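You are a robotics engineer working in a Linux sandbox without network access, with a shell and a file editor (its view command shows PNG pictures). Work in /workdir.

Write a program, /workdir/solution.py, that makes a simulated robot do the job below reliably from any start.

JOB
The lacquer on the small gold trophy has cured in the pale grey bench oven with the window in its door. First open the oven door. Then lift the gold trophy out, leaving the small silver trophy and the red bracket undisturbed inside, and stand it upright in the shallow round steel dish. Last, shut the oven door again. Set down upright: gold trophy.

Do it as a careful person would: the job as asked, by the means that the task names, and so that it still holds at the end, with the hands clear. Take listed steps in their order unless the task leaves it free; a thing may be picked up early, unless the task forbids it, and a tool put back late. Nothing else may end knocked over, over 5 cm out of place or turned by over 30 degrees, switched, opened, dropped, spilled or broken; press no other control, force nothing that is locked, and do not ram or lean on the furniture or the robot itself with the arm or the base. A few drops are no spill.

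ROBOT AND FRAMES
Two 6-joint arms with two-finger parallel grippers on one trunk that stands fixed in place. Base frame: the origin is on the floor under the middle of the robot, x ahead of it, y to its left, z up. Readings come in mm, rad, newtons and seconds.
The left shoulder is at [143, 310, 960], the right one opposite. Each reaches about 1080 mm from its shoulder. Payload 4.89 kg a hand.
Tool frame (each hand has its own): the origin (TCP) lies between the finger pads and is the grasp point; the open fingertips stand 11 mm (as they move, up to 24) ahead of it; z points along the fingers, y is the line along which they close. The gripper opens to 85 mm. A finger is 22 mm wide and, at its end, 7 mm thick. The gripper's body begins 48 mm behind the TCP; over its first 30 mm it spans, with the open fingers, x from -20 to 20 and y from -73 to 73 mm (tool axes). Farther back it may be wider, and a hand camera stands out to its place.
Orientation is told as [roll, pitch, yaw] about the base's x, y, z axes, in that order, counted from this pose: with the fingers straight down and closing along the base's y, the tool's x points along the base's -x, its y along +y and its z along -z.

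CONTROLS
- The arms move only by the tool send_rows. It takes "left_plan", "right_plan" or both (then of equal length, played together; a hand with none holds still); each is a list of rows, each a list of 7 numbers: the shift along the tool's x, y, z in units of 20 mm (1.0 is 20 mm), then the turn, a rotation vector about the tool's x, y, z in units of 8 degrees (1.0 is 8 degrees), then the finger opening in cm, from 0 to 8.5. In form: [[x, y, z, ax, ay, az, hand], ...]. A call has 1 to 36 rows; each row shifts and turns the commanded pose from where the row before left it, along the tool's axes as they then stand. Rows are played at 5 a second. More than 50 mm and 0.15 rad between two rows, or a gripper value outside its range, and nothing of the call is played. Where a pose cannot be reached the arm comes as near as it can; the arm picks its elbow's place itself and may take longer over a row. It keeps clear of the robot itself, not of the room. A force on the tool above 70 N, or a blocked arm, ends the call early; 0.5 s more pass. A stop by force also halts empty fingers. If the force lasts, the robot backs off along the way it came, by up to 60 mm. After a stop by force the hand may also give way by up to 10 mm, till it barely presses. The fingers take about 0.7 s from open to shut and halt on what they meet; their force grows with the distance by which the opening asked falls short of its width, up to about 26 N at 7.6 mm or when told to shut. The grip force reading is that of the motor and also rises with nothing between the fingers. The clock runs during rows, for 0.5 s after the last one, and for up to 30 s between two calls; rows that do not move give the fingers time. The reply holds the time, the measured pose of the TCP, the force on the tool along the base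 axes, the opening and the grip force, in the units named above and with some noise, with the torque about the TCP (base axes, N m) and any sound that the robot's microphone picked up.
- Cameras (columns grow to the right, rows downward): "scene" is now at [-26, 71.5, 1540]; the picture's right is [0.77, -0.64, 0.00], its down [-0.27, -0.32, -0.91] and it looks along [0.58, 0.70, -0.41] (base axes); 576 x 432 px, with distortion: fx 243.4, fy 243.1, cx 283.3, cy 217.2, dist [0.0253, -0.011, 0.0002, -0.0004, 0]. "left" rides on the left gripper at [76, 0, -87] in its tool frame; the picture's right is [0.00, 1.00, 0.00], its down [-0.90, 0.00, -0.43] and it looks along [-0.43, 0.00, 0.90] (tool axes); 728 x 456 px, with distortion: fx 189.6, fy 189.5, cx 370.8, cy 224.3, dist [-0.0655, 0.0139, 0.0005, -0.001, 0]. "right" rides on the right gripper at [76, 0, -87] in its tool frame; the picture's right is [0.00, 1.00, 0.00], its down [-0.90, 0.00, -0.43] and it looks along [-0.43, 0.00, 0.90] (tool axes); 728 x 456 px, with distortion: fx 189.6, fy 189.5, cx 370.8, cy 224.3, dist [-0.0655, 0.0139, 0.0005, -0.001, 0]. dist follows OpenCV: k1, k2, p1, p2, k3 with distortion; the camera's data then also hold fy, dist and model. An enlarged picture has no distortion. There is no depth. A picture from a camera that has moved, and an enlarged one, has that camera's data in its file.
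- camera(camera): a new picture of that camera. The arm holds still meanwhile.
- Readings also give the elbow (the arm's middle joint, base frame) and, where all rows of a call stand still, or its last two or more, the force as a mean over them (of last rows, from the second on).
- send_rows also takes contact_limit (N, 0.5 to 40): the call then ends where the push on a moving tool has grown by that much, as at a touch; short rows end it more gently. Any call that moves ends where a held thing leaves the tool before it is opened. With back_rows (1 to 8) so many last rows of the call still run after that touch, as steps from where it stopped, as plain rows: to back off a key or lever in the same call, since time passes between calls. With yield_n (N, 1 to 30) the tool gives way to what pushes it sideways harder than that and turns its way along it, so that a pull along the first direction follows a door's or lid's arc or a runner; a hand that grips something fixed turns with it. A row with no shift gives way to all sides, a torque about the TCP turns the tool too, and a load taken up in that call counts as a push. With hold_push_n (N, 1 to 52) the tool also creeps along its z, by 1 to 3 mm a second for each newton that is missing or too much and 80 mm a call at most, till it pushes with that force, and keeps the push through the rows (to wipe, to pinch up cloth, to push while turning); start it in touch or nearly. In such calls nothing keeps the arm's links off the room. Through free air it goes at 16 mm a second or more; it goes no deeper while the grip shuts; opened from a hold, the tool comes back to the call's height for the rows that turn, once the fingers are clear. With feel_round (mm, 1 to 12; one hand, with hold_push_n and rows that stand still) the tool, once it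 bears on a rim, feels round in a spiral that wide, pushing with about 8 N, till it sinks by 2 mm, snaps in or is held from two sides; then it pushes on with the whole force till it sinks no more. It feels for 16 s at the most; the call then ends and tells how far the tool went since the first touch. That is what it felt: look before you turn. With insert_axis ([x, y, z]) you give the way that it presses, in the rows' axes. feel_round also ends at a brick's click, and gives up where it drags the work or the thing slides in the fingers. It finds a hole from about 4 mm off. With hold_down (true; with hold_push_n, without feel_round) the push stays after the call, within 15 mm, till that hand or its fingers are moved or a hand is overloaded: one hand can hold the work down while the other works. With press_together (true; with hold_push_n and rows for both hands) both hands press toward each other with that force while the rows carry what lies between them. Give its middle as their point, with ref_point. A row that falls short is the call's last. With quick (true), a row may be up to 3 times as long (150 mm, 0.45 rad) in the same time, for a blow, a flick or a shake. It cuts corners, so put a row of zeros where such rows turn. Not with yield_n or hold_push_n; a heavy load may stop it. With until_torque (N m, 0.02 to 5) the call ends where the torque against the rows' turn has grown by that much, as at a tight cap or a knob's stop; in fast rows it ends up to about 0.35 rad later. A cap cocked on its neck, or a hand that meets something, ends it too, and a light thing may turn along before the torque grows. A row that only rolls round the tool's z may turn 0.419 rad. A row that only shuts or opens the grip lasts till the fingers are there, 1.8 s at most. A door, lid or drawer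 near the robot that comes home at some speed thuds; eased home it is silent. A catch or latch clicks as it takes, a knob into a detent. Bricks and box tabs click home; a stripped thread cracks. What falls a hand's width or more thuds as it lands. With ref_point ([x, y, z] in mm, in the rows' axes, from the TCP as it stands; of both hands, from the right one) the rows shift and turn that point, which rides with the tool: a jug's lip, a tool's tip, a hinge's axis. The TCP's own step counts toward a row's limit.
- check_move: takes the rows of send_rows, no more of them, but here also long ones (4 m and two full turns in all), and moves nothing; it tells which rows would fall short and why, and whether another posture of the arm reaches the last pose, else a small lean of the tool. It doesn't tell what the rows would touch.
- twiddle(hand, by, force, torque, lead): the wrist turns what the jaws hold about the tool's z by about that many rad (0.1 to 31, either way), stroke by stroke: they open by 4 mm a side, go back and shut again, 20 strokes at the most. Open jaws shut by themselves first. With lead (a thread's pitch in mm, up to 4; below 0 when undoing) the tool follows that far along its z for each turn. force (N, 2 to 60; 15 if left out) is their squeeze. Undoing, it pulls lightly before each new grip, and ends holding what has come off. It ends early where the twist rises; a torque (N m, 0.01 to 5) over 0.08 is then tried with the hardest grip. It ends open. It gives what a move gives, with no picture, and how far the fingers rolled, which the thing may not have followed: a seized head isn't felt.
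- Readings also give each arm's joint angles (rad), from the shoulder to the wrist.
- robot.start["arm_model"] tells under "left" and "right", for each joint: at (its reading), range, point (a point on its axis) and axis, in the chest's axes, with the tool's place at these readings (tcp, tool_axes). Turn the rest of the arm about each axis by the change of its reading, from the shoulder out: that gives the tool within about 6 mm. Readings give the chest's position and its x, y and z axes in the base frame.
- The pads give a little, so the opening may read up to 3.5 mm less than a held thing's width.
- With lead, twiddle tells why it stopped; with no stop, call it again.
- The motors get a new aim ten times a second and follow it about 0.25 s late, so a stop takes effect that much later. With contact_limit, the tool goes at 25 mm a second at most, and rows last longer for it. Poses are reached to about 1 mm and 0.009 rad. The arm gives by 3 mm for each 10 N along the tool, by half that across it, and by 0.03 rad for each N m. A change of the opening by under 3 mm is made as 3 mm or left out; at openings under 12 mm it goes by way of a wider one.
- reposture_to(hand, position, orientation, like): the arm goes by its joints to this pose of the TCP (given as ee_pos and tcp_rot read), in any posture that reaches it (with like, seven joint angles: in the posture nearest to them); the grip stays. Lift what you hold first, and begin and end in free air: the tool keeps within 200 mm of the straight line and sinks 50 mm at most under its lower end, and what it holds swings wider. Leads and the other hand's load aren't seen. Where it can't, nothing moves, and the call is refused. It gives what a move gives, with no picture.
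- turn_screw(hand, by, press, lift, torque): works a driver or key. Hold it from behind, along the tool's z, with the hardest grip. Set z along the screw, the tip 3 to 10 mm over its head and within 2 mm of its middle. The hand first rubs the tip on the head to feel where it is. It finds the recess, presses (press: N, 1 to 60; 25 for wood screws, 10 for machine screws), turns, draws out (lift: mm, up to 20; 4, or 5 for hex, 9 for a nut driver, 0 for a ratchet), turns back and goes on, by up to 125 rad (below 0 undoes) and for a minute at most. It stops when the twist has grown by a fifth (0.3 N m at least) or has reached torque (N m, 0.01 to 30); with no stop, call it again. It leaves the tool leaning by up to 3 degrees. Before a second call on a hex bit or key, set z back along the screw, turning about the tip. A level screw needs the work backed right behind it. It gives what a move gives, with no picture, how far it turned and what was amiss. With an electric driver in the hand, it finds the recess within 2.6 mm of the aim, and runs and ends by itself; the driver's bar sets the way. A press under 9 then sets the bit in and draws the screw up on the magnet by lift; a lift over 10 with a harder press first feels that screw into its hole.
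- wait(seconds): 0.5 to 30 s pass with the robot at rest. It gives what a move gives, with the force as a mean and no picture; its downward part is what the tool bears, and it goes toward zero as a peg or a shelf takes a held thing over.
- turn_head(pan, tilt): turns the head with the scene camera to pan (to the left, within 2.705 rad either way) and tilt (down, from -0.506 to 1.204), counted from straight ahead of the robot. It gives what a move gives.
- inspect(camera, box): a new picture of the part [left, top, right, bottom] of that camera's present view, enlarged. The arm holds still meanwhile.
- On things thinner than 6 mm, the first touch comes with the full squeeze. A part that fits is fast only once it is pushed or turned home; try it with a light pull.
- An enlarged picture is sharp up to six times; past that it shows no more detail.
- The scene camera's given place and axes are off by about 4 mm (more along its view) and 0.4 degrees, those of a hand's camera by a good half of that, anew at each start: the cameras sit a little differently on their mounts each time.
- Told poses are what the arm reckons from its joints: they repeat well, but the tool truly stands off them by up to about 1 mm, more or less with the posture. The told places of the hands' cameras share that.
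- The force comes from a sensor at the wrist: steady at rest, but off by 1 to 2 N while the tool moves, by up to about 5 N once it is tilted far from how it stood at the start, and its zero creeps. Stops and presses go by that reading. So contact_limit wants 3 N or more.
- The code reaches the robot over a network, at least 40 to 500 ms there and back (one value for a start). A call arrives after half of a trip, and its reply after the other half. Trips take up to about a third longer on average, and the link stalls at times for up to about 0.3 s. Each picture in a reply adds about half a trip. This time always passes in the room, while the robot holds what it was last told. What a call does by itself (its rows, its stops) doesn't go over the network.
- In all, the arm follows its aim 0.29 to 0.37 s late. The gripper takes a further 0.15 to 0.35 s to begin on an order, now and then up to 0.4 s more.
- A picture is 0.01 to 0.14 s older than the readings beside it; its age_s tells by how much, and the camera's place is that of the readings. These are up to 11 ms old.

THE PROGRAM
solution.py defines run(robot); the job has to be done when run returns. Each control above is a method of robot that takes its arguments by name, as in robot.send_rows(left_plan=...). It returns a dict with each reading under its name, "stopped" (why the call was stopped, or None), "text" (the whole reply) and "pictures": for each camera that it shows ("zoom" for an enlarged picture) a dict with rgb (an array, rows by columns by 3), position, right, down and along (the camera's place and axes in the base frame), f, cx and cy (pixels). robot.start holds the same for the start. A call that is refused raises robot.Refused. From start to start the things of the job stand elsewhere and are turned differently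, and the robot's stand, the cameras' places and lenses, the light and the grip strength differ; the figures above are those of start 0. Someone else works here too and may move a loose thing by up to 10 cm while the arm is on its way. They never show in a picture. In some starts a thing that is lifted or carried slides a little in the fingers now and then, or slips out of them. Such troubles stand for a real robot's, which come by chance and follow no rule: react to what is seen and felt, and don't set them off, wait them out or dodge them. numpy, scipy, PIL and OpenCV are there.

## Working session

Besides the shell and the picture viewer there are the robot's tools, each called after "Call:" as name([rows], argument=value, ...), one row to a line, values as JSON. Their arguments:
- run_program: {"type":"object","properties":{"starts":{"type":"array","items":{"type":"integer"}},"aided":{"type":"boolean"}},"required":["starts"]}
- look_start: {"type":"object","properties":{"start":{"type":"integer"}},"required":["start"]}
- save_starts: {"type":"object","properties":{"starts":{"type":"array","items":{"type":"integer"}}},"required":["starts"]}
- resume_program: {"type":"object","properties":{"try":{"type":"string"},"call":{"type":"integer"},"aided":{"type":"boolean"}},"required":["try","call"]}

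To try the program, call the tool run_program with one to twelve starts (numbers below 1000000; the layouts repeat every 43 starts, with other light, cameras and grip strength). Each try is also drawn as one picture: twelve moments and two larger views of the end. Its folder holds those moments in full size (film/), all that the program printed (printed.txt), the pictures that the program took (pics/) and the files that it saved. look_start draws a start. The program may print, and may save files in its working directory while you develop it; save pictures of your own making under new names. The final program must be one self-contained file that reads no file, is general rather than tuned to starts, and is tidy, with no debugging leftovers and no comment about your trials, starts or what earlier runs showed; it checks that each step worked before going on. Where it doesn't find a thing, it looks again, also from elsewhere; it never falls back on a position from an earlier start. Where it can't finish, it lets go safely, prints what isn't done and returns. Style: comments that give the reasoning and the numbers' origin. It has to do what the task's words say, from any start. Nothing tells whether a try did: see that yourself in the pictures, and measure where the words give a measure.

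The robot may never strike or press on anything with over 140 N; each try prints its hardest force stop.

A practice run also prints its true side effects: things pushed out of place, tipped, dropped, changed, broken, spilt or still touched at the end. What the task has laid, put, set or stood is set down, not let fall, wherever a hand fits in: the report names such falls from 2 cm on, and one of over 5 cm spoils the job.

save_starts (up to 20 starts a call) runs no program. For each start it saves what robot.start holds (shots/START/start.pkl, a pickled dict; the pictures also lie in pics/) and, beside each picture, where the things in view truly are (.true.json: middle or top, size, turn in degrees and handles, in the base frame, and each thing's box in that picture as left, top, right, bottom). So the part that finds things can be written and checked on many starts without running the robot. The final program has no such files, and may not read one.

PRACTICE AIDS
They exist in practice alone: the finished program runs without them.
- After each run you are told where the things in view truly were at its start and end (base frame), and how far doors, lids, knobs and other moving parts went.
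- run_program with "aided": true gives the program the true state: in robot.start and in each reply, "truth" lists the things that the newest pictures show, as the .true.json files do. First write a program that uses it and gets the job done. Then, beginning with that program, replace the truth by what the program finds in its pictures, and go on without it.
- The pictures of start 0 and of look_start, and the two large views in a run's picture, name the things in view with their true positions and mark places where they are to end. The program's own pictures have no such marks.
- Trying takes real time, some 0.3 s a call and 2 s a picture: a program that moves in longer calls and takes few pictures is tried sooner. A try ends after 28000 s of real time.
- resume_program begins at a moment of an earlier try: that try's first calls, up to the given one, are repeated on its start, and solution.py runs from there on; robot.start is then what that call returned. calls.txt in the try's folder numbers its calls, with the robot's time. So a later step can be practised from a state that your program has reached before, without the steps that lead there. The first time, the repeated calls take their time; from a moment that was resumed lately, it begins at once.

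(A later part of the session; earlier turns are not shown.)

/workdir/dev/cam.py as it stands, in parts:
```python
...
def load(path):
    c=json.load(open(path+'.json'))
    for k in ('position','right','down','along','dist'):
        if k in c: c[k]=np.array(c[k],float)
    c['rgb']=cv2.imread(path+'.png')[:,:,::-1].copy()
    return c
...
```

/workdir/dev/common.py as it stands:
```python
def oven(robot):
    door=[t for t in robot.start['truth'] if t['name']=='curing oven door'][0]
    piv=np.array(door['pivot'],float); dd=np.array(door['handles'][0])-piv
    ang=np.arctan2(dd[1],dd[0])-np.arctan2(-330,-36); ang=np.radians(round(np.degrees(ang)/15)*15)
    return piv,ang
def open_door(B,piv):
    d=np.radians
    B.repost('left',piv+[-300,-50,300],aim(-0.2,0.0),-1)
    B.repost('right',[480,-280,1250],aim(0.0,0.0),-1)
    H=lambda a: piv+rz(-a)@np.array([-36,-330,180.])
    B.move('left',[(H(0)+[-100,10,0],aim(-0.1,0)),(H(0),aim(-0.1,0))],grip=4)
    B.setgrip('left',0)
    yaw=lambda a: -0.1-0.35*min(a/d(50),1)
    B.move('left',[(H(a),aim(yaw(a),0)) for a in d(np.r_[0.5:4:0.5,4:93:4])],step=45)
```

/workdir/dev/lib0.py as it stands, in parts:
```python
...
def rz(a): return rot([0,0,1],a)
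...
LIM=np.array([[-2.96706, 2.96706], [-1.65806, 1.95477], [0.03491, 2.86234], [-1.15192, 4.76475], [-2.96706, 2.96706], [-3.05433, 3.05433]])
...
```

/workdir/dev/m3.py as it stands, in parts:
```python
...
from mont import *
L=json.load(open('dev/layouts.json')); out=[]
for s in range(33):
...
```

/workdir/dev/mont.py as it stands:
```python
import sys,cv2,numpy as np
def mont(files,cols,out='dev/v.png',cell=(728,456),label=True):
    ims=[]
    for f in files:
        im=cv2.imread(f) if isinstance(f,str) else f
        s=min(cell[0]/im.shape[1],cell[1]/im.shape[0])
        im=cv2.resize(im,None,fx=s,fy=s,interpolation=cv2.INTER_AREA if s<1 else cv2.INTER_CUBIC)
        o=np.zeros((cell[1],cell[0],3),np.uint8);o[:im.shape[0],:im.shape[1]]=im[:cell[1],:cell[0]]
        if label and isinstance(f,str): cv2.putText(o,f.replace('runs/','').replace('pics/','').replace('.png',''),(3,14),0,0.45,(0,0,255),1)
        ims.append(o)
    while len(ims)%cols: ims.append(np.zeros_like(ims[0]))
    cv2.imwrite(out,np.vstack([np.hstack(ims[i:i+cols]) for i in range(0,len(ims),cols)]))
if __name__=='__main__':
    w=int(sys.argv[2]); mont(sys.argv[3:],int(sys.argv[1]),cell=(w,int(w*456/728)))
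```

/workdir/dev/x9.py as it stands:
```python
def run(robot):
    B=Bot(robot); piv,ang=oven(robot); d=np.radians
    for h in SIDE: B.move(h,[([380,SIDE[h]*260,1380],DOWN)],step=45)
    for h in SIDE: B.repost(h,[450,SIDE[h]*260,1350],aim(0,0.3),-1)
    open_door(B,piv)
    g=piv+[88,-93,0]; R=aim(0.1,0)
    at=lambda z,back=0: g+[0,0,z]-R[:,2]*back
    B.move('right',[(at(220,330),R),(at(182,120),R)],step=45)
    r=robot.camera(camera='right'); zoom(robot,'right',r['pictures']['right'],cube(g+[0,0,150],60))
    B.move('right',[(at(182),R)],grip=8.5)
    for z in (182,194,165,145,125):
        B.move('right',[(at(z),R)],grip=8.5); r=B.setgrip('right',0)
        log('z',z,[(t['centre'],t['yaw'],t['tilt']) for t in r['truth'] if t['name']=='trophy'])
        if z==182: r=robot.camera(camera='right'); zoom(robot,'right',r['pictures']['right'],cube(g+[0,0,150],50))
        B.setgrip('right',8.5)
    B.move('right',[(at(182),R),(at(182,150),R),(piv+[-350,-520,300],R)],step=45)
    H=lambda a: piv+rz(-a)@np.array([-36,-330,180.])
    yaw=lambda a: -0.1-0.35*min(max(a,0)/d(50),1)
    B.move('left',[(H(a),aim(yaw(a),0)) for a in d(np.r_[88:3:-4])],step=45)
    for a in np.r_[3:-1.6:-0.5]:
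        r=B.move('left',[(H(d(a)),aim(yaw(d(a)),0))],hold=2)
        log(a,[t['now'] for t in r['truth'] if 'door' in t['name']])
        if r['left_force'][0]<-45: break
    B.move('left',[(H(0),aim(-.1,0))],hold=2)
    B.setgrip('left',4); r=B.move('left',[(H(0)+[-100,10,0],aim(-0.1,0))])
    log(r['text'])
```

```bash
cd /workdir; cat > dev/model0.py <<'EOF'
import numpy as np
from lib0 import LIM, rz
F=np.float32
def frames(yaw,pitch,roll):
    cy,sy,cp,sp,cr,sr=np.cos(yaw),np.sin(yaw),np.cos(pitch),np.sin(pitch),np.cos(roll),np.sin(roll)
    z=np.stack([cy*cp,sy*cp,-sp],-1); x=np.stack([cy*sp,sy*sp,cp],-1); y=np.cross(z,x)
    cr,sr=cr[...,None],sr[...,None]
    return np.stack([cr*x+sr*y,cr*y-sr*x,z],-1)
dot=lambda a,b:(a*b).sum(-1)
def arm(side,flip,P,R):
    base=np.array([60,420*side,960.]); zt=R[...,2]
    w3=P-242*zt-base; r=np.hypot(w3[:,0],w3[:,1])
    phi=np.arctan2(w3[:,1],w3[:,0])+side*np.arcsin(np.minimum(134/r,1))
    o=0*phi; er=np.stack([np.cos(phi),np.sin(phi),o],-1); et=np.stack([-er[:,1],er[:,0],o],-1)
    q5=flip*np.arccos(np.clip(-side*dot(zt,et),-.9999,.9999))
    a5=np.cross(zt,et)/np.sin(q5)[:,None]
    w=w3-100*a5; x,z=dot(w,er),w[:,2]; d=np.hypot(x,z)
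    c=np.clip((d*d-425**2-392**2)/(2*425*392),-1,1); q3=np.arccos(c)
    q1=np.arctan2(x,z)-np.arctan2(392*np.sin(q3),425+392*c)
    q4=(q1+q3-np.arctan2(-a5[:,2],dot(a5,er))+1.335)%(2*np.pi)-1.335
    q6=np.arctan2(dot(np.cross(a5,R[...,0]),side*zt),-dot(a5,R[...,0]))
    q=np.stack([-side*phi,q1,q3,q4,q5,q6],-1)
    room=np.minimum(q-LIM[:,0],LIM[:,1]-q); room[:,2]=LIM[2,1]-q3
    slack=np.min([816.5-d,r-150,200*room.min(1),200*(np.abs(np.sin(q5))-.15)],0)
    el=base-side*7*et+425*(np.sin(q1)[:,None]*er+np.cos(q1)[:,None]*[0,0,1])
    w2=base+w; w1=w2+side*127*et
    u=(w1-el)/392; out=side*et; sh=base-138*out; ua=(el+7*out-base)/425
    S=[(w1+k*u+6*out,60) for k in (7,-28,-63)]+[(w1-k*u,42) for k in (120,160,200,240,280)]+[(el+k*u,72) for k in (0,60)]
    S+=[(sh+k*ua,60) for k in (70,140,210,280,350,425)]+[(w2+k*out,40) for k in (42,80)]+[(w2+k*a5,41.5) for k in (-15,15,45)]
    v=np.cross(a5,zt)
    S+=[(w2-43*a5+26*(np.cos(t)*zt+np.sin(t)*v),17) for t in np.arange(8)*np.pi/4]
    return q,slack,np.stack([s for s,_ in S],1),np.array([r for _,r in S],float)
def hand(w):
    tip=np.interp(w,[0,25,55,85],[24,23,19,11]); h=w/2; S=[]
    back=np.array([np.interp(w,[0,25,85],[55,60,60]),np.interp(w,[0,25,55,85],[-63,-69,-77,-88])]); kn=np.array([h+24,tip-49])
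    for s in (1,-1):
        for x in (1,-1):
            S+=[(7.5*x,s*(h+3.5),tip-3.5,4.5),(6.5*x,s*(h+4),tip-12,5.5),(5*x,s*(h+6.5),tip-23,7.5),(5*x,s*(h+9),tip-37,8.5),(5*x,s*kn[0],kn[1],9.5)]
            S+=[(9*x,s*y,z,11) for y,z in (kn+(back-kn)*k for k in (.5,1))]
        S+=[(0,s*22,-68,21),(0,s*30,-92,21),(-41,s*8,-96,15),(-41,s*8,-110,15)]
    S+=[(0,0,z,39) for z in (-112,-140,-168)]+[(0,0,z,41.5) for z in (-197,-227,-257)]
    S+=[(26*np.cos(t),26*np.sin(t),-285,17) for t in np.arange(8)*np.pi/4]
    S+=[(82,0,-100,21),(50,0,-110,15)]
    S=np.array(S,float); return S[:,:3],S[:,3]
def box(X,lo,hi):
    d=[np.maximum(lo[i]-X[i],X[i]-hi[i]) for i in range(3)]
    return np.sqrt(sum(np.maximum(v,0)**2 for v in d))+np.minimum(np.maximum(np.maximum(d[0],d[1]),d[2]),0)
def turn(X,c,a):
    x,y=X[0]-F(c[0]),X[1]-F(c[1]); ca,sa=F(np.cos(a)),F(np.sin(a)); return [ca*x+sa*y,ca*y-sa*x,X[2]]
BOX=[((-172,-1500,-200),(550,1500,0)),((27,-30,0),(380,0,330)),((25,-510,0),(380,-330,330)),((27,-510,300),(380,0,330)),((30,-510,0),(380,0,96)),((350,-510,0),(380,0,330)),((0,-460,175),(27,-410,225)),((12,-475,45),(27,-395,75))]
def trophy(X,c,ear):
    x,y,z=turn(X,c,np.radians(c[2])); k=np.clip((z-110)/78,0,1)
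    d=np.hypot(np.maximum(np.abs(x)-ear*k,0),y)-(18+5.5*k); e=np.maximum(z-200,96-z)
    return np.hypot(np.maximum(d,0),np.maximum(e,0))+np.minimum(np.maximum(d,e),0)
def sdf(L,P,door,ear=9,gold=False):
    Q=((P-L['piv'])@rz(np.radians(L['ang']))).astype(F); X=[np.ascontiguousarray(Q[...,i]) for i in range(3)]
    d=trophy(X,L['silver'],ear)
    for lo,hi in BOX: d=np.minimum(d,box(X,lo,hi))
    D=turn(X,(0,0),-door)
    d=np.minimum(d,box(D,(0,-360,18),(24,0,330))); d=np.minimum(d,box(D,(-42,-336,115),(0,-324,250)))
    if L['bracket']: d=np.minimum(d,box(turn(X,L['bracket'],np.radians(L['bracket'][2])),(-40,-20,96),(40,20,141)))
    if gold: d=np.minimum(d,trophy(X,L['gold'],ear))
    return d
EOF
cat > dev/study1.py <<'EOF'
import sys,json,time; sys.path.insert(0,'dev')
from model0 import *
LL=json.load(open('dev/layouts.json')); rng=np.random.default_rng(0)
EAR=float(sys.argv[1]); W=float(sys.argv[2])
hs,hr=hand(W); tip=np.interp(W,[0,25,55,85],[24,23,19,11])
def score(L,side,flip,cam,x):
    a=np.radians(L['ang']); R=frames(x[:,0]+a,x[:,1],x[:,2]+cam)
    g=np.array(L['piv'])+rz(a)@[*L['gold'][:2],0]
    P=g+x[:,3:4]*[0,0,1]-x[:,4:5]*R[...,2]
    q,sl,S,r=arm(side,flip,P,R)
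    H=P[:,None]+np.einsum('nij,mj->nmi',R,hs)
    d=sdf(L,np.concatenate([H,S],1),np.radians(108),EAR)-np.r_[hr,r]
    return np.minimum(d.min(1),2*sl)
lo=np.array([-1.1,-.35,-.12,120,0]); hi=np.array([1.1,.8,.12,192,14])
for k,L in LL.items():
    out=[]
    for side in (-1,1):
        for flip in (-1,1):
            best=(-999,None,0)
            for cam in (0,np.pi):
                x=rng.uniform(lo,hi,(1500,5)); s=score(L,side,flip,cam,x)
                for sig in (.1,.06,.04,.02,.01,.005):
                    top=np.argsort(-s)[:20]; x0=x[top]
                    x1=np.clip(np.repeat(x0,15,0)+rng.normal(size=(300,5))*sig*(hi-lo),lo,hi)
                    x,s=np.r_[x0,x1],np.r_[s[top],score(L,side,flip,cam,x1)]
                i=s.argmax()
                if s[i]>best[0]: best=(s[i],x[i],cam)
            s,x,cam=best
            out.append('%s%s %4.0f'%('RL'[side>0],'fn'[flip>0],s)+(' %s y%3.0f p%3.0f z%3.0f d%2.0f'%('^v'[cam>0],*np.degrees(x[:2]),x[3],x[4]) if s>-3 else ' '*21))
    print('%2s'%k,' |'.join(out),flush=True)
EOF
time python3 dev/study1.py 9 62
```

```text
 0 Rf -318                      |Rn -317                      |Lf   22 ^ y 11 p -4 z183 d12 |Ln   28 v y 18 p 28 z158 d14
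 1 Rf   52 ^ y-18 p -4 z192 d14 |Rn   56 v y-23 p 15 z168 d14 |Lf   23 ^ y  7 p 12 z168 d14 |Ln   23 v y  7 p -1 z192 d13
 2 Rf  -48                      |Rn  -41                      |Lf  -18                      |Ln  -15                     
 3 Rf    4 v y 11 p -7 z120 d14 |Rn    4 v y 47 p 27 z192 d11 |Lf   -5                      |Ln    6 v y 59 p 24 z192 d10
 4 Rf  -23                      |Rn   -6                      |Lf  -22                      |Ln  -21                     
 5 Rf   25 ^ y 27 p -9 z192 d14 |Rn   31 v y 38 p  8 z192 d14 |Lf   27 ^ y 36 p -4 z192 d12 |Ln   33 v y 46 p 16 z180 d14
 6 Rf  -94                      |Rn  -92                      |Lf   -6                      |Ln   -2 v y 34 p 14 z170 d14
 7 Rf   62 ^ y -8 p -3 z192 d13 |Rn   64 v y -9 p  9 z192 d14 |Lf   14 ^ y 28 p -1 z161 d14 |Ln   17 v y 30 p -3 z191 d 0
 8 Rf   -6                      |Rn   -3 v y 57 p 33 z185 d14 |Lf  -12                      |Ln   -8                     
 9 Rf   -8                      |Rn    9 ^ y 30 p 18 z145 d14 |Lf   12 ^ y 29 p -4 z190 d14 |Ln   18 v y 36 p 17 z181 d12
10 Rf  -31                      |Rn  -21                      |Lf  -29                      |Ln  -23                     
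11 Rf   36 ^ y -0 p -4 z187 d14 |Rn   46 v y  3 p 24 z154 d14 |Lf   -3 ^ y 33 p-19 z187 d14 |Ln    0 ^ y 34 p 16 z120 d14
12 Rf    7 ^ y 48 p -5 z191 d14 |Rn    8 ^ y 54 p 17 z149 d14 |Lf   -4                      |Ln   -4                     
13 Rf -113                      |Rn -111                      |Lf    1 ^ y 17 p  2 z151 d 0 |Ln    6 v y  1 p 23 z192 d14
14 Rf  -13                      |Rn   10 v y -1 p 19 z170 d14 |Lf   -9                      |Ln    6 v y 36 p 18 z167 d14
15 Rf  -11                      |Rn  -19                      |Lf  -26                      |Ln  -32                     
16 Rf   -1 v y 56 p -1 z190 d14 |Rn    2 ^ y 63 p 15 z135 d14 |Lf  -16                      |Ln  -14                     
17 Rf   14 ^ y  3 p-12 z191 d13 |Rn   23 ^ y -3 p 18 z143 d14 |Lf   23 ^ y 10 p -8 z192 d 8 |Ln   32 v y 13 p 29 z157 d14
18 Rf    4 ^ y-57 p -7 z173 d14 |Rn    4 v y-59 p 18 z184 d14 |Lf  -27                      |Ln  -25                     
19 Rf  -23                      |Rn  -14                      |Lf  -48                      |Ln  -37                     
20 Rf  -49                      |Rn  -43                      |Lf  -41                      |Ln  -36                     
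21 Rf  -49                      |Rn  -46                      |Lf  -35                      |Ln  -29                     
22 Rf  -23                      |Rn   -9                      |Lf  -41                      |Ln  -35                     
23 Rf    1 ^ y -7 p-13 z185 d13 |Rn    8 ^ y-13 p 25 z142 d13 |Lf  -22                      |Ln  -12                     
24 Rf  -29                      |Rn  -23                      |Lf  -24                      |Ln  -17                     
25 Rf  -26                      |Rn  -13                      |Lf  -26                      |Ln   -6                     
26 Rf  -92                      |Rn  -91                      |Lf -188                      |Ln -186                     
27 Rf   25 ^ y 50 p -1 z192 d14 |Rn   27 ^ y 56 p 15 z146 d14 |Lf   -7                      |Ln   -7                     
28 Rf  -21                      |Rn   -1 v y-10 p 18 z192 d14 |Lf  -26                      |Ln  -31                     
29 Rf  -18                      |Rn    6 ^ y 11 p 27 z148 d13 |Lf  -20                      |Ln  -18                     
30 Rf  -29                      |Rn  -29                      |Lf  -12                      |Ln    3 v y 13 p 18 z192 d14
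31 Rf   35 ^ y 35 p -2 z180 d14 |Rn   36 v y 39 p 14 z157 d14 |Lf   32 ^ y 44 p -6 z192 d13 |Ln   33 v y 47 p 13 z186 d14
32 Rf   -3                      |Rn    1 v y 18 p 32 z192 d12 |Lf   -7                      |Ln   -5                     
real	0m10.835s
user	0m9.725s
sys	0m1.238s
```

```bash
cd /workdir; python3 - <<'EOF'
s=open('dev/model0.py').read()
s=s.replace("def arm(side,flip,P,R):","def arm(side,flip,P,R,back=False):")
s=s.replace("""    phi=np.arctan2(w3[:,1],w3[:,0])+side*np.arcsin(np.minimum(134/r,1))
""","""    off=np.arcsin(np.minimum(134/r,1))
    phi=np.arctan2(w3[:,1],w3[:,0])+side*(np.pi-off if back else off); phi=(phi+np.pi)%(2*np.pi)-np.pi
""")
open('dev/model0.py','w').write(s)
EOF
cat > dev/study1.py <<'EOF'
import sys,json,time; sys.path.insert(0,'dev')
from model0 import *
LL=json.load(open('dev/layouts.json')); rng=np.random.default_rng(0)
EAR=float(sys.argv[1]); W=float(sys.argv[2]); DM=float(sys.argv[3]); ROLL=float(sys.argv[4])
hs,hr=hand(W); tip=np.interp(W,[0,25,55,85],[24,23,19,11])
names=(['pad']*4+['knuck']+['coupl']*2)*2+['palm']*2+['ubox']*2
names=names*2+['cyl']*3+['w3']*11+['cam','post']+['FAend']*3+['fa']*5+['elb']*2+['ua']*6+['w12']*2+['w2']*11
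def score(L,side,flip,back,cam,x,why=False):
    a=np.radians(L['ang']); R=frames(x[:,0]+a,x[:,1],x[:,2]+cam)
    g=np.array(L['piv'])+rz(a)@[*L['gold'][:2],0]
    P=g+x[:,3:4]*[0,0,1]-x[:,4:5]*R[...,2]
    q,sl,S,r=arm(side,flip,P,R,back)
    H=P[:,None]+np.einsum('nij,mj->nmi',R,hs)
    A=np.concatenate([H,S],1)
    d=sdf(L,A,np.radians(108),EAR)-np.r_[hr,r]
    if why:
        m=min(d.min(),2*sl[0]); o={}
        for i in np.argsort(d[0]):
            if d[0,i]<m+1.5 and names[i] not in o: o[names[i]]='%s(%d,%d,%d)'%(names[i],*((A[0,i]-L['piv'])@rz(a)))
        return ' '.join(o.values())+(' REACH' if 2*sl[0]<m+3 else '')
    return np.minimum(d.min(1),2*sl)
lo=np.array([-1.3,-.5,-ROLL,112,0]); hi=np.array([1.3,.8,ROLL,196,DM])
for k,L in LL.items():
    out=[]
    for side in (-1,1):
      for back in (0,1):
        for flip in (-1,1):
            for cam in (0,np.pi):
                x=rng.uniform(lo,hi,(1500,5)); s=score(L,side,flip,back,cam,x)
                for sig in (.1,.1,.06,.06,.04,.04,.02,.02,.01,.01,.005):
                    top=np.argsort(-s)[:20]; x0=x[top]
                    x1=np.clip(np.repeat(x0,15,0)+rng.normal(size=(300,5))*sig*(hi-lo),lo,hi)
                    x,s=np.r_[x0,x1],np.r_[s[top],score(L,side,flip,back,cam,x1)]
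                i=s.argmax(); x=x[i]
                out.append((s[i],back,'%s%s%s%s %4.0f y%3.0f p%3.0f r%3.0f z%3.0f d%2.0f '%('RL'[side>0],' B'[back],'fn'[flip>0],'^v'[cam>0],s[i],*np.degrees(x[:3]),x[3],x[4])+score(L,side,flip,back,cam,x[None],True)))
    out.sort(key=lambda o:-o[0])
    g=np.array(L['piv'])+rz(np.radians(L['ang']))@[*L['gold'][:2],0]
    bf=[o for o in out if not o[1]][0]; bb=[o for o in out if o[1]][0]
    if bf[0]>12: continue
    print('%2s'%k,L['gold'][:2],L['silver'][:2],'dist R %.0f L %.0f'%(np.hypot(g[0]-60,g[1]+420),np.hypot(g[0]-60,g[1]-420)))
    print('     ',bf[2]); 
    if bb[0]>bf[0]: print('     ',bb[2])
EOF
time python3 dev/study1.py 0 56 14 .15
```

```text
 2 [237.0, -63.0] [110.0, -255.0] dist R 1116 L 956
      L nv  -14 y 55 p 16 r  2 z187 d14 elb(-300,11,126) FAend(45,-106,183) REACH
 3 [74.0, -86.0] [69.0, -165.0] dist R 1051 L 901
      R nv   10 y 18 p 31 r -9 z196 d14 pad(59,-129,213) knuck(20,-48,216) ubox(5,-109,288)
 4 [180.0, -93.0] [64.0, -129.0] dist R 1068 L 971
      R nv   -3 y  5 p 19 r  9 z195 d14 post(46,-98,189) cyl(61,-104,236) cam(45,-93,155) REACH
      RBfv    5 y 46 p 14 r  8 z196 d10 palm(90,-142,225) w3(20,-258,253) cyl(98,-178,225) coupl(77,-111,217)
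 6 [184.0, -81.0] [176.0, -203.0] dist R 1146 L 1006
      L n^   -1 y 38 p 21 r -5 z129 d14 coupl(156,-176,175) elb(-336,9,123) FAend(-11,-86,138) REACH
      LBfv    7 y 41 p 14 r -9 z196 d14 coupl(171,-166,212) ua(-368,24,89) w3(7,-233,255) REACH
 8 [76.0, -53.0] [81.0, -141.0] dist R 961 L 813
      R nv   -1 y 57 p 34 r -9 z178 d14 cyl(-5,-179,280) pad(50,-33,179) FAend(-43,-375,244)
      RBnv    1 y 60 p 16 r -9 z196 d14 pad(49,-35,198) palm(55,-131,221) REACH
10 [230.0, -295.0] [133.0, -259.0] dist R 982 L 1052
      R n^  -21 y-41 p 16 r -6 z169 d14 palm(156,-260,193) FAend(23,-290,154) REACH
      RBfv   -4 y-45 p 13 r -9 z196 d12 w3(33,-90,286) palm(160,-255,216) cyl(145,-209,223) REACH
12 [79.0, -64.0] [171.0, -291.0] dist R 917 L 772
      R n^    8 y 53 p 15 r -2 z156 d14 pad(55,-42,162) FAend(-43,-394,124)
      RBnv   13 y 62 p  8 r -7 z196 d14 w2(-25,-277,345) pad(51,-47,199) cam(30,-178,131)
13 [167.0, -237.0] [83.0, -161.0] dist R 1155 L 980
      L nv   11 y -7 p 20 r  9 z196 d 1 coupl(121,-174,214) cyl(8,-218,252) ubox(76,-224,272)
14 [204.0, -138.0] [144.0, -290.0] dist R 1048 L 945
      R nv   10 y -1 p 20 r -6 z166 d14 FAend(3,-263,161) cam(69,-144,127) REACH
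      RBfv   17 y -3 p 21 r  2 z169 d14 cam(68,-128,133) w3(7,-126,244)
15 [253.0, -71.0] [103.0, -245.0] dist R 1074 L 1002
      R f^   -8 y 15 p-12 r  6 z195 d13 FAend(50,-265,240) knuck(197,-31,186) coupl(175,-33,178) REACH
      RBn^    1 y 24 p -9 r  8 z178 d14 w3(36,-167,138) w2(27,-178,281) knuck(191,-41,172)
16 [68.0, -53.0] [140.0, -245.0] dist R 967 L 869
      R n^    4 y 68 p 21 r -8 z117 d14 pad(38,-38,119) FAend(-39,-415,123)
      RBn^    7 y 71 p -3 r -6 z179 d14 pad(39,-41,168) w2(2,-308,310) w3(-19,-309,166)
18 [119.0, -302.0] [81.0, -121.0] dist R 892 L 1057
      R nv    6 y-60 p 22 r  9 z165 d14 w3(-2,-45,261) pad(92,-319,167)
19 [224.0, -252.0] [111.0, -172.0] dist R 1021 L 1094
      R nv  -15 y-26 p 17 r -8 z187 d 6 FAend(25,-285,172) cyl(122,-202,223) REACH
      RBn^   10 y -3 p-14 r -9 z196 d 0 palm(137,-218,169) coupl(146,-308,177) w3(4,-241,141)
20 [254.0, -158.0] [235.0, -277.0] dist R 1103 L 1063
      L n^  -36 y 17 p 20 r -6 z124 d14 elb(-350,50,90) FAend(39,-93,121) REACH
      RBf^   -7 y 21 p 21 r  3 z121 d14 w2(-4,-266,103) REACH
21 [235.0, -255.0] [110.0, -193.0] dist R 1112 L 1109
      L n^  -27 y-12 p 20 r -7 z127 d14 cyl(94,-223,180) FAend(10,-67,123) REACH
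      LBf^  -23 y-11 p 18 r -5 z114 d14 cyl(91,-226,160) REACH
22 [243.0, -156.0] [175.0, -288.0] dist R 1073 L 1070
      R n^   -9 y -3 p 20 r -0 z152 d14 FAend(23,-278,147) REACH
      RBfv   17 y  9 p 13 r -9 z191 d10 w2(-3,-210,101) cam(121,-187,135) w3(14,-191,242) REACH
24 [229.0, -216.0] [234.0, -291.0] dist R 1056 L 1061
      L nv  -17 y 10 p 19 r  5 z147 d14 elb(-358,33,99) FAend(15,-123,136) REACH
      RBfv   16 y -7 p 17 r  8 z178 d14 pad(227,-248,180) w3(0,-187,248) cam(98,-188,133) REACH
25 [207.0, -244.0] [111.0, -228.0] dist R 1025 L 1053
      L nv   -6 y  7 p 17 r -5 z194 d14 elb(-365,23,118) cyl(87,-257,230) palm(125,-231,215) REACH
      RBfv   -2 y-26 p 18 r -1 z196 d14 cyl(99,-191,234) w3(26,-155,260) REACH
26 [162.0, -59.0] [178.0, -294.0] dist R 1135 L 1193
      R fv  -91 y 46 p-25 r  9 z112 d14 FAend(75,-360,92) REACH
      RBf^  -68 y 61 p 19 r -6 z112 d14  REACH
28 [229.0, -124.0] [135.0, -144.0] dist R 1029 L 999
      R nv    1 y-11 p 17 r -9 z196 d14 w3(2,-78,264) palm(148,-130,222) cyl(110,-100,231)
29 [188.0, -96.0] [171.0, -255.0] dist R 1073 L 980
      R n^    6 y 11 p 28 r  0 z147 d14 ubox(75,-125,162) cam(126,-107,272) FAend(-13,-275,178) REACH
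      RBfv   19 y 34 p 12 r -6 z196 d 4 w3(0,-221,245) cam(93,-168,138) REACH
30 [211.0, -232.0] [92.0, -203.0] dist R 1054 L 1031
      L nv    6 y 14 p 16 r  5 z196 d13 w3(14,-279,253) coupl(111,-193,217) cyl(94,-260,230) palm(106,-226,227)
      LBfv    7 y 14 p 16 r  7 z196 d13 coupl(142,-312,222) w3(15,-281,252) cyl(94,-261,229) palm(107,-227,227)
32 [86.0, -81.0] [78.0, -155.0] dist R 953 L 832
      R nv    5 y 19 p 28 r -9 z196 d14 pad(71,-125,211) knuck(30,-44,214) ubox(13,-107,284)
real	0m28.276s
user	0m26.166s
sys	0m2.273s
```

```bash
cd /workdir; sed -i 's/g=piv+\[88,-93,0\]; R=aim(0.1,0)/g=piv+[80,-98,0]; R=aim(0.262,0)/; s/(182,194,165,145,125)/(182,204,194,165,145)/' dev/x9.py; cat dev/lib0.py dev/common.py dev/x9.py > solution.py
```

```text
(no output)
```

Call:
run_program(starts=[31], aided=true)

```text
start 31: the program ran to its end; ended at 100 s after 45 calls; force stops 0; side effects: none; picture: runs/021_start31/film.png
truly, at the start (base frame, mm): curing oven door middle [815.0, 80.0, 1074.0], turned to 0.0 degrees (shut 0.0, open 110.0); trophy middle [883.0, 162.0, 1048.0], turned -75.0 degrees; steel parts dish middle [793.0, -478.0, 913.0], turned -36.0 degrees; trophy middle [1012.0, 16.0, 1048.0], turned 46.0 degrees; powdered bracket middle [1009.0, 171.0, 1018.0], turned -70.0 degrees
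truly, at the end (base frame, mm): curing oven door middle [815.0, 80.0, 1074.0], turned to 0.0 degrees (shut 0.0, open 110.0); trophy middle [883.0, 162.0, 1048.0], turned -76.0 degrees; steel parts dish middle [793.0, -478.0, 913.0], turned -36.0 degrees; trophy middle [1012.0, 16.0, 1048.0], turned 46.0 degrees; powdered bracket middle [1009.0, 171.0, 1018.0], turned -70.0 degrees; curing oven heat dial middle [818.0, -175.0, 1100.0], turned to 0.0 degrees (shut 0.0, open 90.0); curing oven start button middle [821.0, -150.0, 960.0], slid to -0.0 (shut 0.0, open 5.0); curing oven stop button middle [821.0, -200.0, 960.0], slid to -0.0 (shut 0.0, open 5.0)
truly, parts that move: curing oven door turns from 0 (shut) to 110 (open) degrees: 0 at the start, 0 to 92 on the way, 0 at the end; curing oven heat dial turns from 0 (shut) to 90 (open) degrees: 0 at the start, 0 to 0 on the way, 0 at the end; curing oven start button slides from 0 (shut) to 5 (open) mm: -0 at the start, -0 to -0 on the way, -0 at the end; curing oven stop button slides from 0 (shut) to 5 (open) mm: -0 at the start, -0 to -0 on the way, -0 at the end; curing oven fan turns from 0 (shut) to 360 (open) degrees: 0 at the start, 0 to 0 on the way, 0 at the end
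```

```bash
cd /workdir; cat runs/021_start31/log.txt | cut -c1-200 | tail -n +6; ls runs/021_start31/pics
```

```text
right at [ 766.9  131.2 1081.7] err [-0.2  0.3 -0.3] ang 0.002 F [-1.0, -0.4, 1.2] w 85.2 0.1 stop  t 34.3
right at [ 883.   162.2 1082.3] err [0.  0.2 0.3] ang 0.005 F [-0.8, -0.8, 1.6] w 85.2 0.0 stop  t 36.8
right at [ 882.9  162.3 1082.5] err [-0.1  0.3  0.5] ang 0.003 F [-1.0, -0.8, 1.7] w 85.2 0.0 stop  t 37.9
right at [ 882.8  162.2 1082.4] err [-0.2  0.2  0.4] ang 0.004 F [-1.6, -1.2, 1.7] w 42.0 33.2 stop  t 40.5
z 182 [([883.0, 162.0, 1048.0], -75.0, 0), ([1012.0, 16.0, 1048.0], 46.0, 0)]
right at [ 882.8  162.2 1082.4] err [-0.2  0.2  0.4] ang 0.005 F [-1.0, -0.7, 1.6] w 85.2 0.0 stop  t 43.6
right at [ 882.9  162.1 1103.8] err [-0.1  0.1 -0.2] ang 0.005 F [-0.3, -0.6, 1.1] w 85.2 0.1 stop  t 44.7
right at [ 882.3  162.  1104.5] err [-0.7  0.   0.5] ang 0.004 F [-0.9, -0.9, 1.5] w 42.8 32.9 stop  t 47.6
z 204 [([883.0, 162.0, 1048.0], -75.0, 0), ([1012.0, 16.0, 1048.0], 46.0, 0)]
right at [ 882.3  162.  1104.5] err [-0.7  0.   0.5] ang 0.005 F [-0.4, -0.8, 1.3] w 85.2 0.1 stop  t 50.1
right at [ 882.3  162.  1094.9] err [-0.7  0.   0.9] ang 0.005 F [-0.4, -0.9, 1.6] w 85.2 0.1 stop  t 51.1
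right at [ 882.4  161.8 1094.2] err [-0.6 -0.2  0.2] ang 0.003 F [-0.9, -1.0, 1.9] w 42.8 33.4 stop  t 53.8
z 194 [([883.0, 162.0, 1048.0], -75.0, 0), ([1012.0, 16.0, 1048.0], 46.0, 0)]
right at [ 882.4  161.8 1094.2] err [-0.6 -0.2  0.2] ang 0.004 F [-0.4, -1.2, 1.9] w 85.2 0.0 stop  t 56.3
right at [ 882.8  162.1 1065.7] err [-0.2  0.1  0.7] ang 0.003 F [-0.6, -0.7, 2.0] w 85.2 0.1 stop  t 57.5
right at [ 883.   162.  1065.3] err [0.  0.  0.3] ang 0.003 F [-0.7, -0.4, 2.2] w 38.8 33.8 stop  t 60.2
z 165 [([883.0, 162.0, 1048.0], -75.0, 0), ([1012.0, 16.0, 1048.0], 46.0, 0)]
right at [ 883.1  162.  1065.3] err [0.1 0.  0.3] ang 0.003 F [-0.5, -0.4, 2.0] w 85.2 0.0 stop  t 62.6
right at [ 883.1  161.8 1045.4] err [ 0.1 -0.2  0.4] ang 0.002 F [-0.3, -0.6, 2.3] w 85.2 0.1 stop  t 63.7
right at [ 883.2  161.7 1045.3] err [ 0.2 -0.3  0.3] ang 0.002 F [0.2, -0.3, 2.8] w 34.9 33.6 stop  t 66.4
z 145 [([883.0, 162.0, 1048.0], -76.0, 0), ([1012.0, 16.0, 1048.0], 46.0, 0)]
right at [ 883.2  161.7 1045.3] err [ 0.2 -0.3  0.3] ang 0.002 F [-0.5, -0.8, 2.3] w 85.2 0.1 stop  t 68.8
right at [ 452.2 -259.1 1200.1] err [-0.8  0.9  0.1] ang 0.002 F [-0.6, -0.5, 1.4] w 85.2 0.0 stop  t 73.0
left at [ 744.1  -66.7 1079.1] err [ 0.  -0.  -0.9] ang 0.004 F [0.8, -3.7, 0.3] w 9.2 34.0 stop  t 78.3
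left at [ 749.5  -67.7 1079.1] err [-0.3 -0.  -0.9] ang 0.001 F [1.3, -3.8, 0.2] w 9.2 34.1 stop  t 79.8
3.0 [3.5]
left at [ 752.6  -68.3 1079.2] err [-0.  -0.2 -0.8] ang 0.002 F [1.2, -3.4, 0.4] w 9.2 34.0 stop  t 81.2
2.5 [2.9]
left at [ 755.6  -68.6 1079.1] err [ 0.1 -0.1 -0.9] ang 0.002 F [1.6, -3.4, 0.7] w 9.2 34.2 stop  t 82.7
2.0 [2.4]
left at [ 758.6  -68.9 1079.2] err [ 0.2  0.  -0.8] ang 0.002 F [2.8, -3.9, 0.3] w 9.2 33.5 stop  t 84.1
1.5 [1.9]
left at [ 761.7  -69.5 1079.1] err [ 0.5 -0.2 -0.9] ang 0.003 F [2.1, -3.5, -0.2] w 9.2 34.0 stop  t 85.6
1.0 [1.3]
left at [ 769.   -70.3 1079.1] err [ 4.9 -0.6 -0.9] ang 0.003 F [15.3, -6.8, 0.4] w 9.2 33.4 stop  t 87.1
    ['heard: click']
0.5 [0.1]
left at [ 769.2  -70.3 1079.1] err [ 2.2 -0.3 -0.9] ang 0.004 F [7.6, -3.5, 0.1] w 9.2 33.9 stop  t 88.5
0.0 [0.0]
left at [ 769.3  -70.3 1079.1] err [-0.6  0.  -0.9] ang 0.007 F [-0.7, -1.2, 0.9] w 9.2 33.3 stop  t 90.2
-0.5 [-0.0]
left at [ 769.4  -70.3 1079.1] err [-3.4  0.3 -0.9] ang 0.005 F [-4.5, -1.0, 0.2] w 9.2 33.9 stop  t 91.6
-1.0 [-0.0]
left at [ 769.5  -70.3 1079.1] err [-6.2  0.5 -0.9] ang 0.008 F [-13.3, 1.4, 0.6] w 9.2 34.3 stop  t 93.1
-1.5 [-0.0]
left at [ 769.4  -70.3 1079.1] err [ 2.4 -0.3 -0.9] ang 0.003 F [6.9, -6.0, 0.4] w 9.2 33.7 stop  t 94.7
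left at [ 769.5  -70.4 1079.1] err [ 2.5 -0.4 -0.9] ang 0.003 F [2.5, -1.9, 0.1] w 40.0 0.1 stop  t 97.6
left at [ 667.1  -59.3 1079.7] err [ 0.1  0.7 -0.3] ang 0.004 F [2.8, -1.8, 0.5] w 40.0 0.1 stop  t 99.5
clock: 99.5
left_ee_pos: [667.1, -59.3, 1079.7]
left_tcp_rot: [0.318, 1.569, -2.927]
left_force: [2.8, -1.8, 0.5]
left_ft_torque: [-0.14, 0.01, 0.19]
left_gripper_width: 40.0
left_gripper_force: 0.1
left_joint angles: [0.661, 0.508, 0.0, 1.457, 0.393, -2.131, 0.002]
left_elbow: [219.1, 287.0, 1331.0]
right_ee_pos: [452.7, -259.6, 1200.2]
right_tcp_rot: [-0.447, 1.571, 2.955]
right_force: [-0.6, -0.5, 1.5]
right_ft_torque: [0.02, 0.35, 0.23]
right_gripper_width: 85.2
right_gripper_force: 0.0
right_joint angles: [-0.248, -0.663, 0.0, 2.22, -0.016, -1.063, 0.0]
right_elbow: [-191.8, -349.1, 1295.0]
left joints allow a turn about the tool's z of: [2.967, -2.967]
chest position: [-0.3, -0.1, 960.0]
chest axes: [[1.0, 0.0, 0.0001], [0.0, 1.0, 0.0], [-0.0001, 0.0, 1.0]]
head pan, tilt: [-0.054, 0.386]
000_left.json
000_left.png
000_right.json
000_right.png
000_scene.json
000_scene.png
015_right.json
015_right.png
016_zoom.json
016_zoom.png
021_right.json
021_right.png
022_zoom.json
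022_zoom.png
```

```bash
cd /workdir; python3 - <<'EOF'
s=open('dev/model0.py').read()
s=s.replace("k=np.clip((z-110)/78,0,1)","k=np.clip((z-96)/101,0,1)").replace("-(18+5.5*k)","-(14+9.3*k)")
open('dev/model0.py','w').write(s)
s=open('dev/study1.py').read()
s=s.replace("np.radians(108)","np.radians(109.5)").replace("ROLL,196,DM","ROLL,205,DM")
s=s.replace("    a=np.radians(L['ang']); R=frames","    x[:,3]=np.minimum(x[:,3],205-23*np.abs(np.sin(x[:,2])))\n    a=np.radians(L['ang']); R=frames")
s=s.replace("if bf[0]>12: continue","if bf[0]>9: continue")
open('dev/study1.py','w').write(s)
EOF
python3 dev/study1.py 0 54 17 .4
```

```text
 2 [237.0, -63.0] [110.0, -255.0] dist R 1116 L 956
      L n^   -8 y 56 p 20 r 10 z164 d17 elb(-300,12,130) FAend(42,-103,190) w3(88,-294,289) w2(58,-250,220) REACH
 4 [180.0, -93.0] [64.0, -129.0] dist R 1068 L 971
      R nv    1 y  7 p 22 r 16 z193 d15 post(45,-94,195) cyl(62,-106,240) coupl(91,-42,234) REACH
      RBfv    8 y 47 p 12 r 12 z203 d14 w3(18,-264,250) w2(8,-292,109) cyl(95,-182,226) cam(79,-174,145) palm(88,-147,228)
 6 [184.0, -81.0] [176.0, -203.0] dist R 1146 L 1006
      L n^    4 y 37 p 19 r 18 z148 d17 FAend(-47,-76,144) coupl(145,-183,169) REACH
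      LBfv   16 y 38 p 13 r-22 z202 d15 ua(-367,24,61) w3(20,-206,243) REACH
 8 [76.0, -53.0] [81.0, -141.0] dist R 961 L 813
      R nv    4 y 55 p 36 r-23 z166 d17 pad(48,-38,163) cyl(-8,-175,275) FAend(-48,-370,242) palm(56,-116,223)
      RBnv    6 y 61 p 15 r-23 z203 d17 pad(47,-40,191) palm(55,-132,226) REACH
10 [230.0, -295.0] [133.0, -259.0] dist R 982 L 1052
      L nv  -18 y-10 p 11 r 23 z201 d16 coupl(127,-336,199) elb(-334,35,208) cyl(106,-273,220)
      RBfv   -0 y-45 p 11 r-16 z205 d15 cyl(142,-206,223) palm(158,-252,220) w3(31,-83,282) REACH
15 [253.0, -71.0] [103.0, -245.0] dist R 1074 L 1002
      R f^   -6 y 15 p-12 r  1 z194 d17 coupl(173,-34,171) FAend(15,-277,233) knuck(196,-33,179)
      RBn^    4 y 22 p-13 r 21 z201 d17 knuck(189,-43,199) w3(32,-158,141) w2(16,-176,282)
16 [68.0, -53.0] [140.0, -245.0] dist R 967 L 869
      R n^    8 y 66 p 19 r-22 z127 d17 pad(38,-42,122) FAend(-43,-416,121)
      RBn^   10 y 71 p -9 r 23 z204 d17 pad(38,-44,200) w3(-22,-308,154) REACH
19 [224.0, -252.0] [111.0, -172.0] dist R 1021 L 1094
      R nv   -8 y-26 p 15 r-11 z198 d17 FAend(19,-278,171) cyl(111,-198,230) REACH
      RBn^   13 y -4 p-11 r-23 z188 d 0 palm(137,-218,159) coupl(142,-305,188) cyl(114,-245,167) w3(30,-239,151)
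20 [254.0, -158.0] [235.0, -277.0] dist R 1103 L 1063
      L n^  -28 y 16 p 19 r-16 z138 d17 elb(-350,51,96) REACH
      RBf^   -2 y 20 p 21 r 15 z122 d17 w2(-7,-267,109) REACH
21 [235.0, -255.0] [110.0, -193.0] dist R 1112 L 1109
      L n^  -23 y-12 p 21 r 15 z127 d17 cyl(91,-225,182) FAend(7,-70,125) REACH
      LBf^  -18 y-10 p 19 r-10 z112 d17 cyl(114,-232,153) REACH
22 [243.0, -156.0] [175.0, -288.0] dist R 1073 L 1070
      R n^   -7 y -3 p 20 r -1 z153 d17 FAend(21,-276,148) REACH
      RBfv   19 y  7 p 12 r-23 z191 d12 w3(10,-184,241) w2(-6,-204,100) REACH
24 [229.0, -216.0] [234.0, -291.0] dist R 1056 L 1061
      L n^   -9 y  9 p 19 r-14 z150 d17 elb(-358,34,103) FAend(11,-119,144) REACH
      RBfv   19 y -6 p 15 r 21 z183 d17 pad(223,-246,180) w3(23,-194,239) REACH
25 [207.0, -244.0] [111.0, -228.0] dist R 1025 L 1053
      L nv    2 y  5 p 16 r -2 z202 d17 elb(-369,27,147) cyl(83,-255,237) REACH
26 [162.0, -59.0] [178.0, -294.0] dist R 1135 L 1193
      R nv  -89 y 46 p 18 r -5 z112 d17 FAend(70,-358,93) REACH
      RBfv  -63 y 61 p 18 r  9 z112 d17  REACH
28 [229.0, -124.0] [135.0, -144.0] dist R 1029 L 999
      R nv    5 y-11 p 14 r-12 z205 d17 palm(145,-128,225) cyl(106,-99,232) w3(25,-82,253) coupl(151,-46,219)
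30 [211.0, -232.0] [92.0, -203.0] dist R 1054 L 1031
      L nv    8 y 13 p 13 r  3 z205 d17 coupl(132,-310,214) cyl(88,-259,233) w3(7,-277,253) palm(101,-225,230)
```

```bash
cd /workdir; ls runs/006_start10/pics/*.png; python3 dev/mont.py 2 760 $(ls runs/006_start10/pics/0[01]*.png | grep -v 000_ | head -8)
```

```text
runs/006_start10/pics/000_left.png
runs/006_start10/pics/000_right.png
runs/006_start10/pics/000_scene.png
runs/006_start10/pics/006_scene.png
runs/006_start10/pics/007_zoom.png
runs/006_start10/pics/008_left.png
runs/006_start10/pics/009_zoom.png
runs/006_start10/pics/010_right.png
runs/006_start10/pics/011_zoom.png
runs/006_start10/pics/013_right.png
runs/006_start10/pics/014_zoom.png
```

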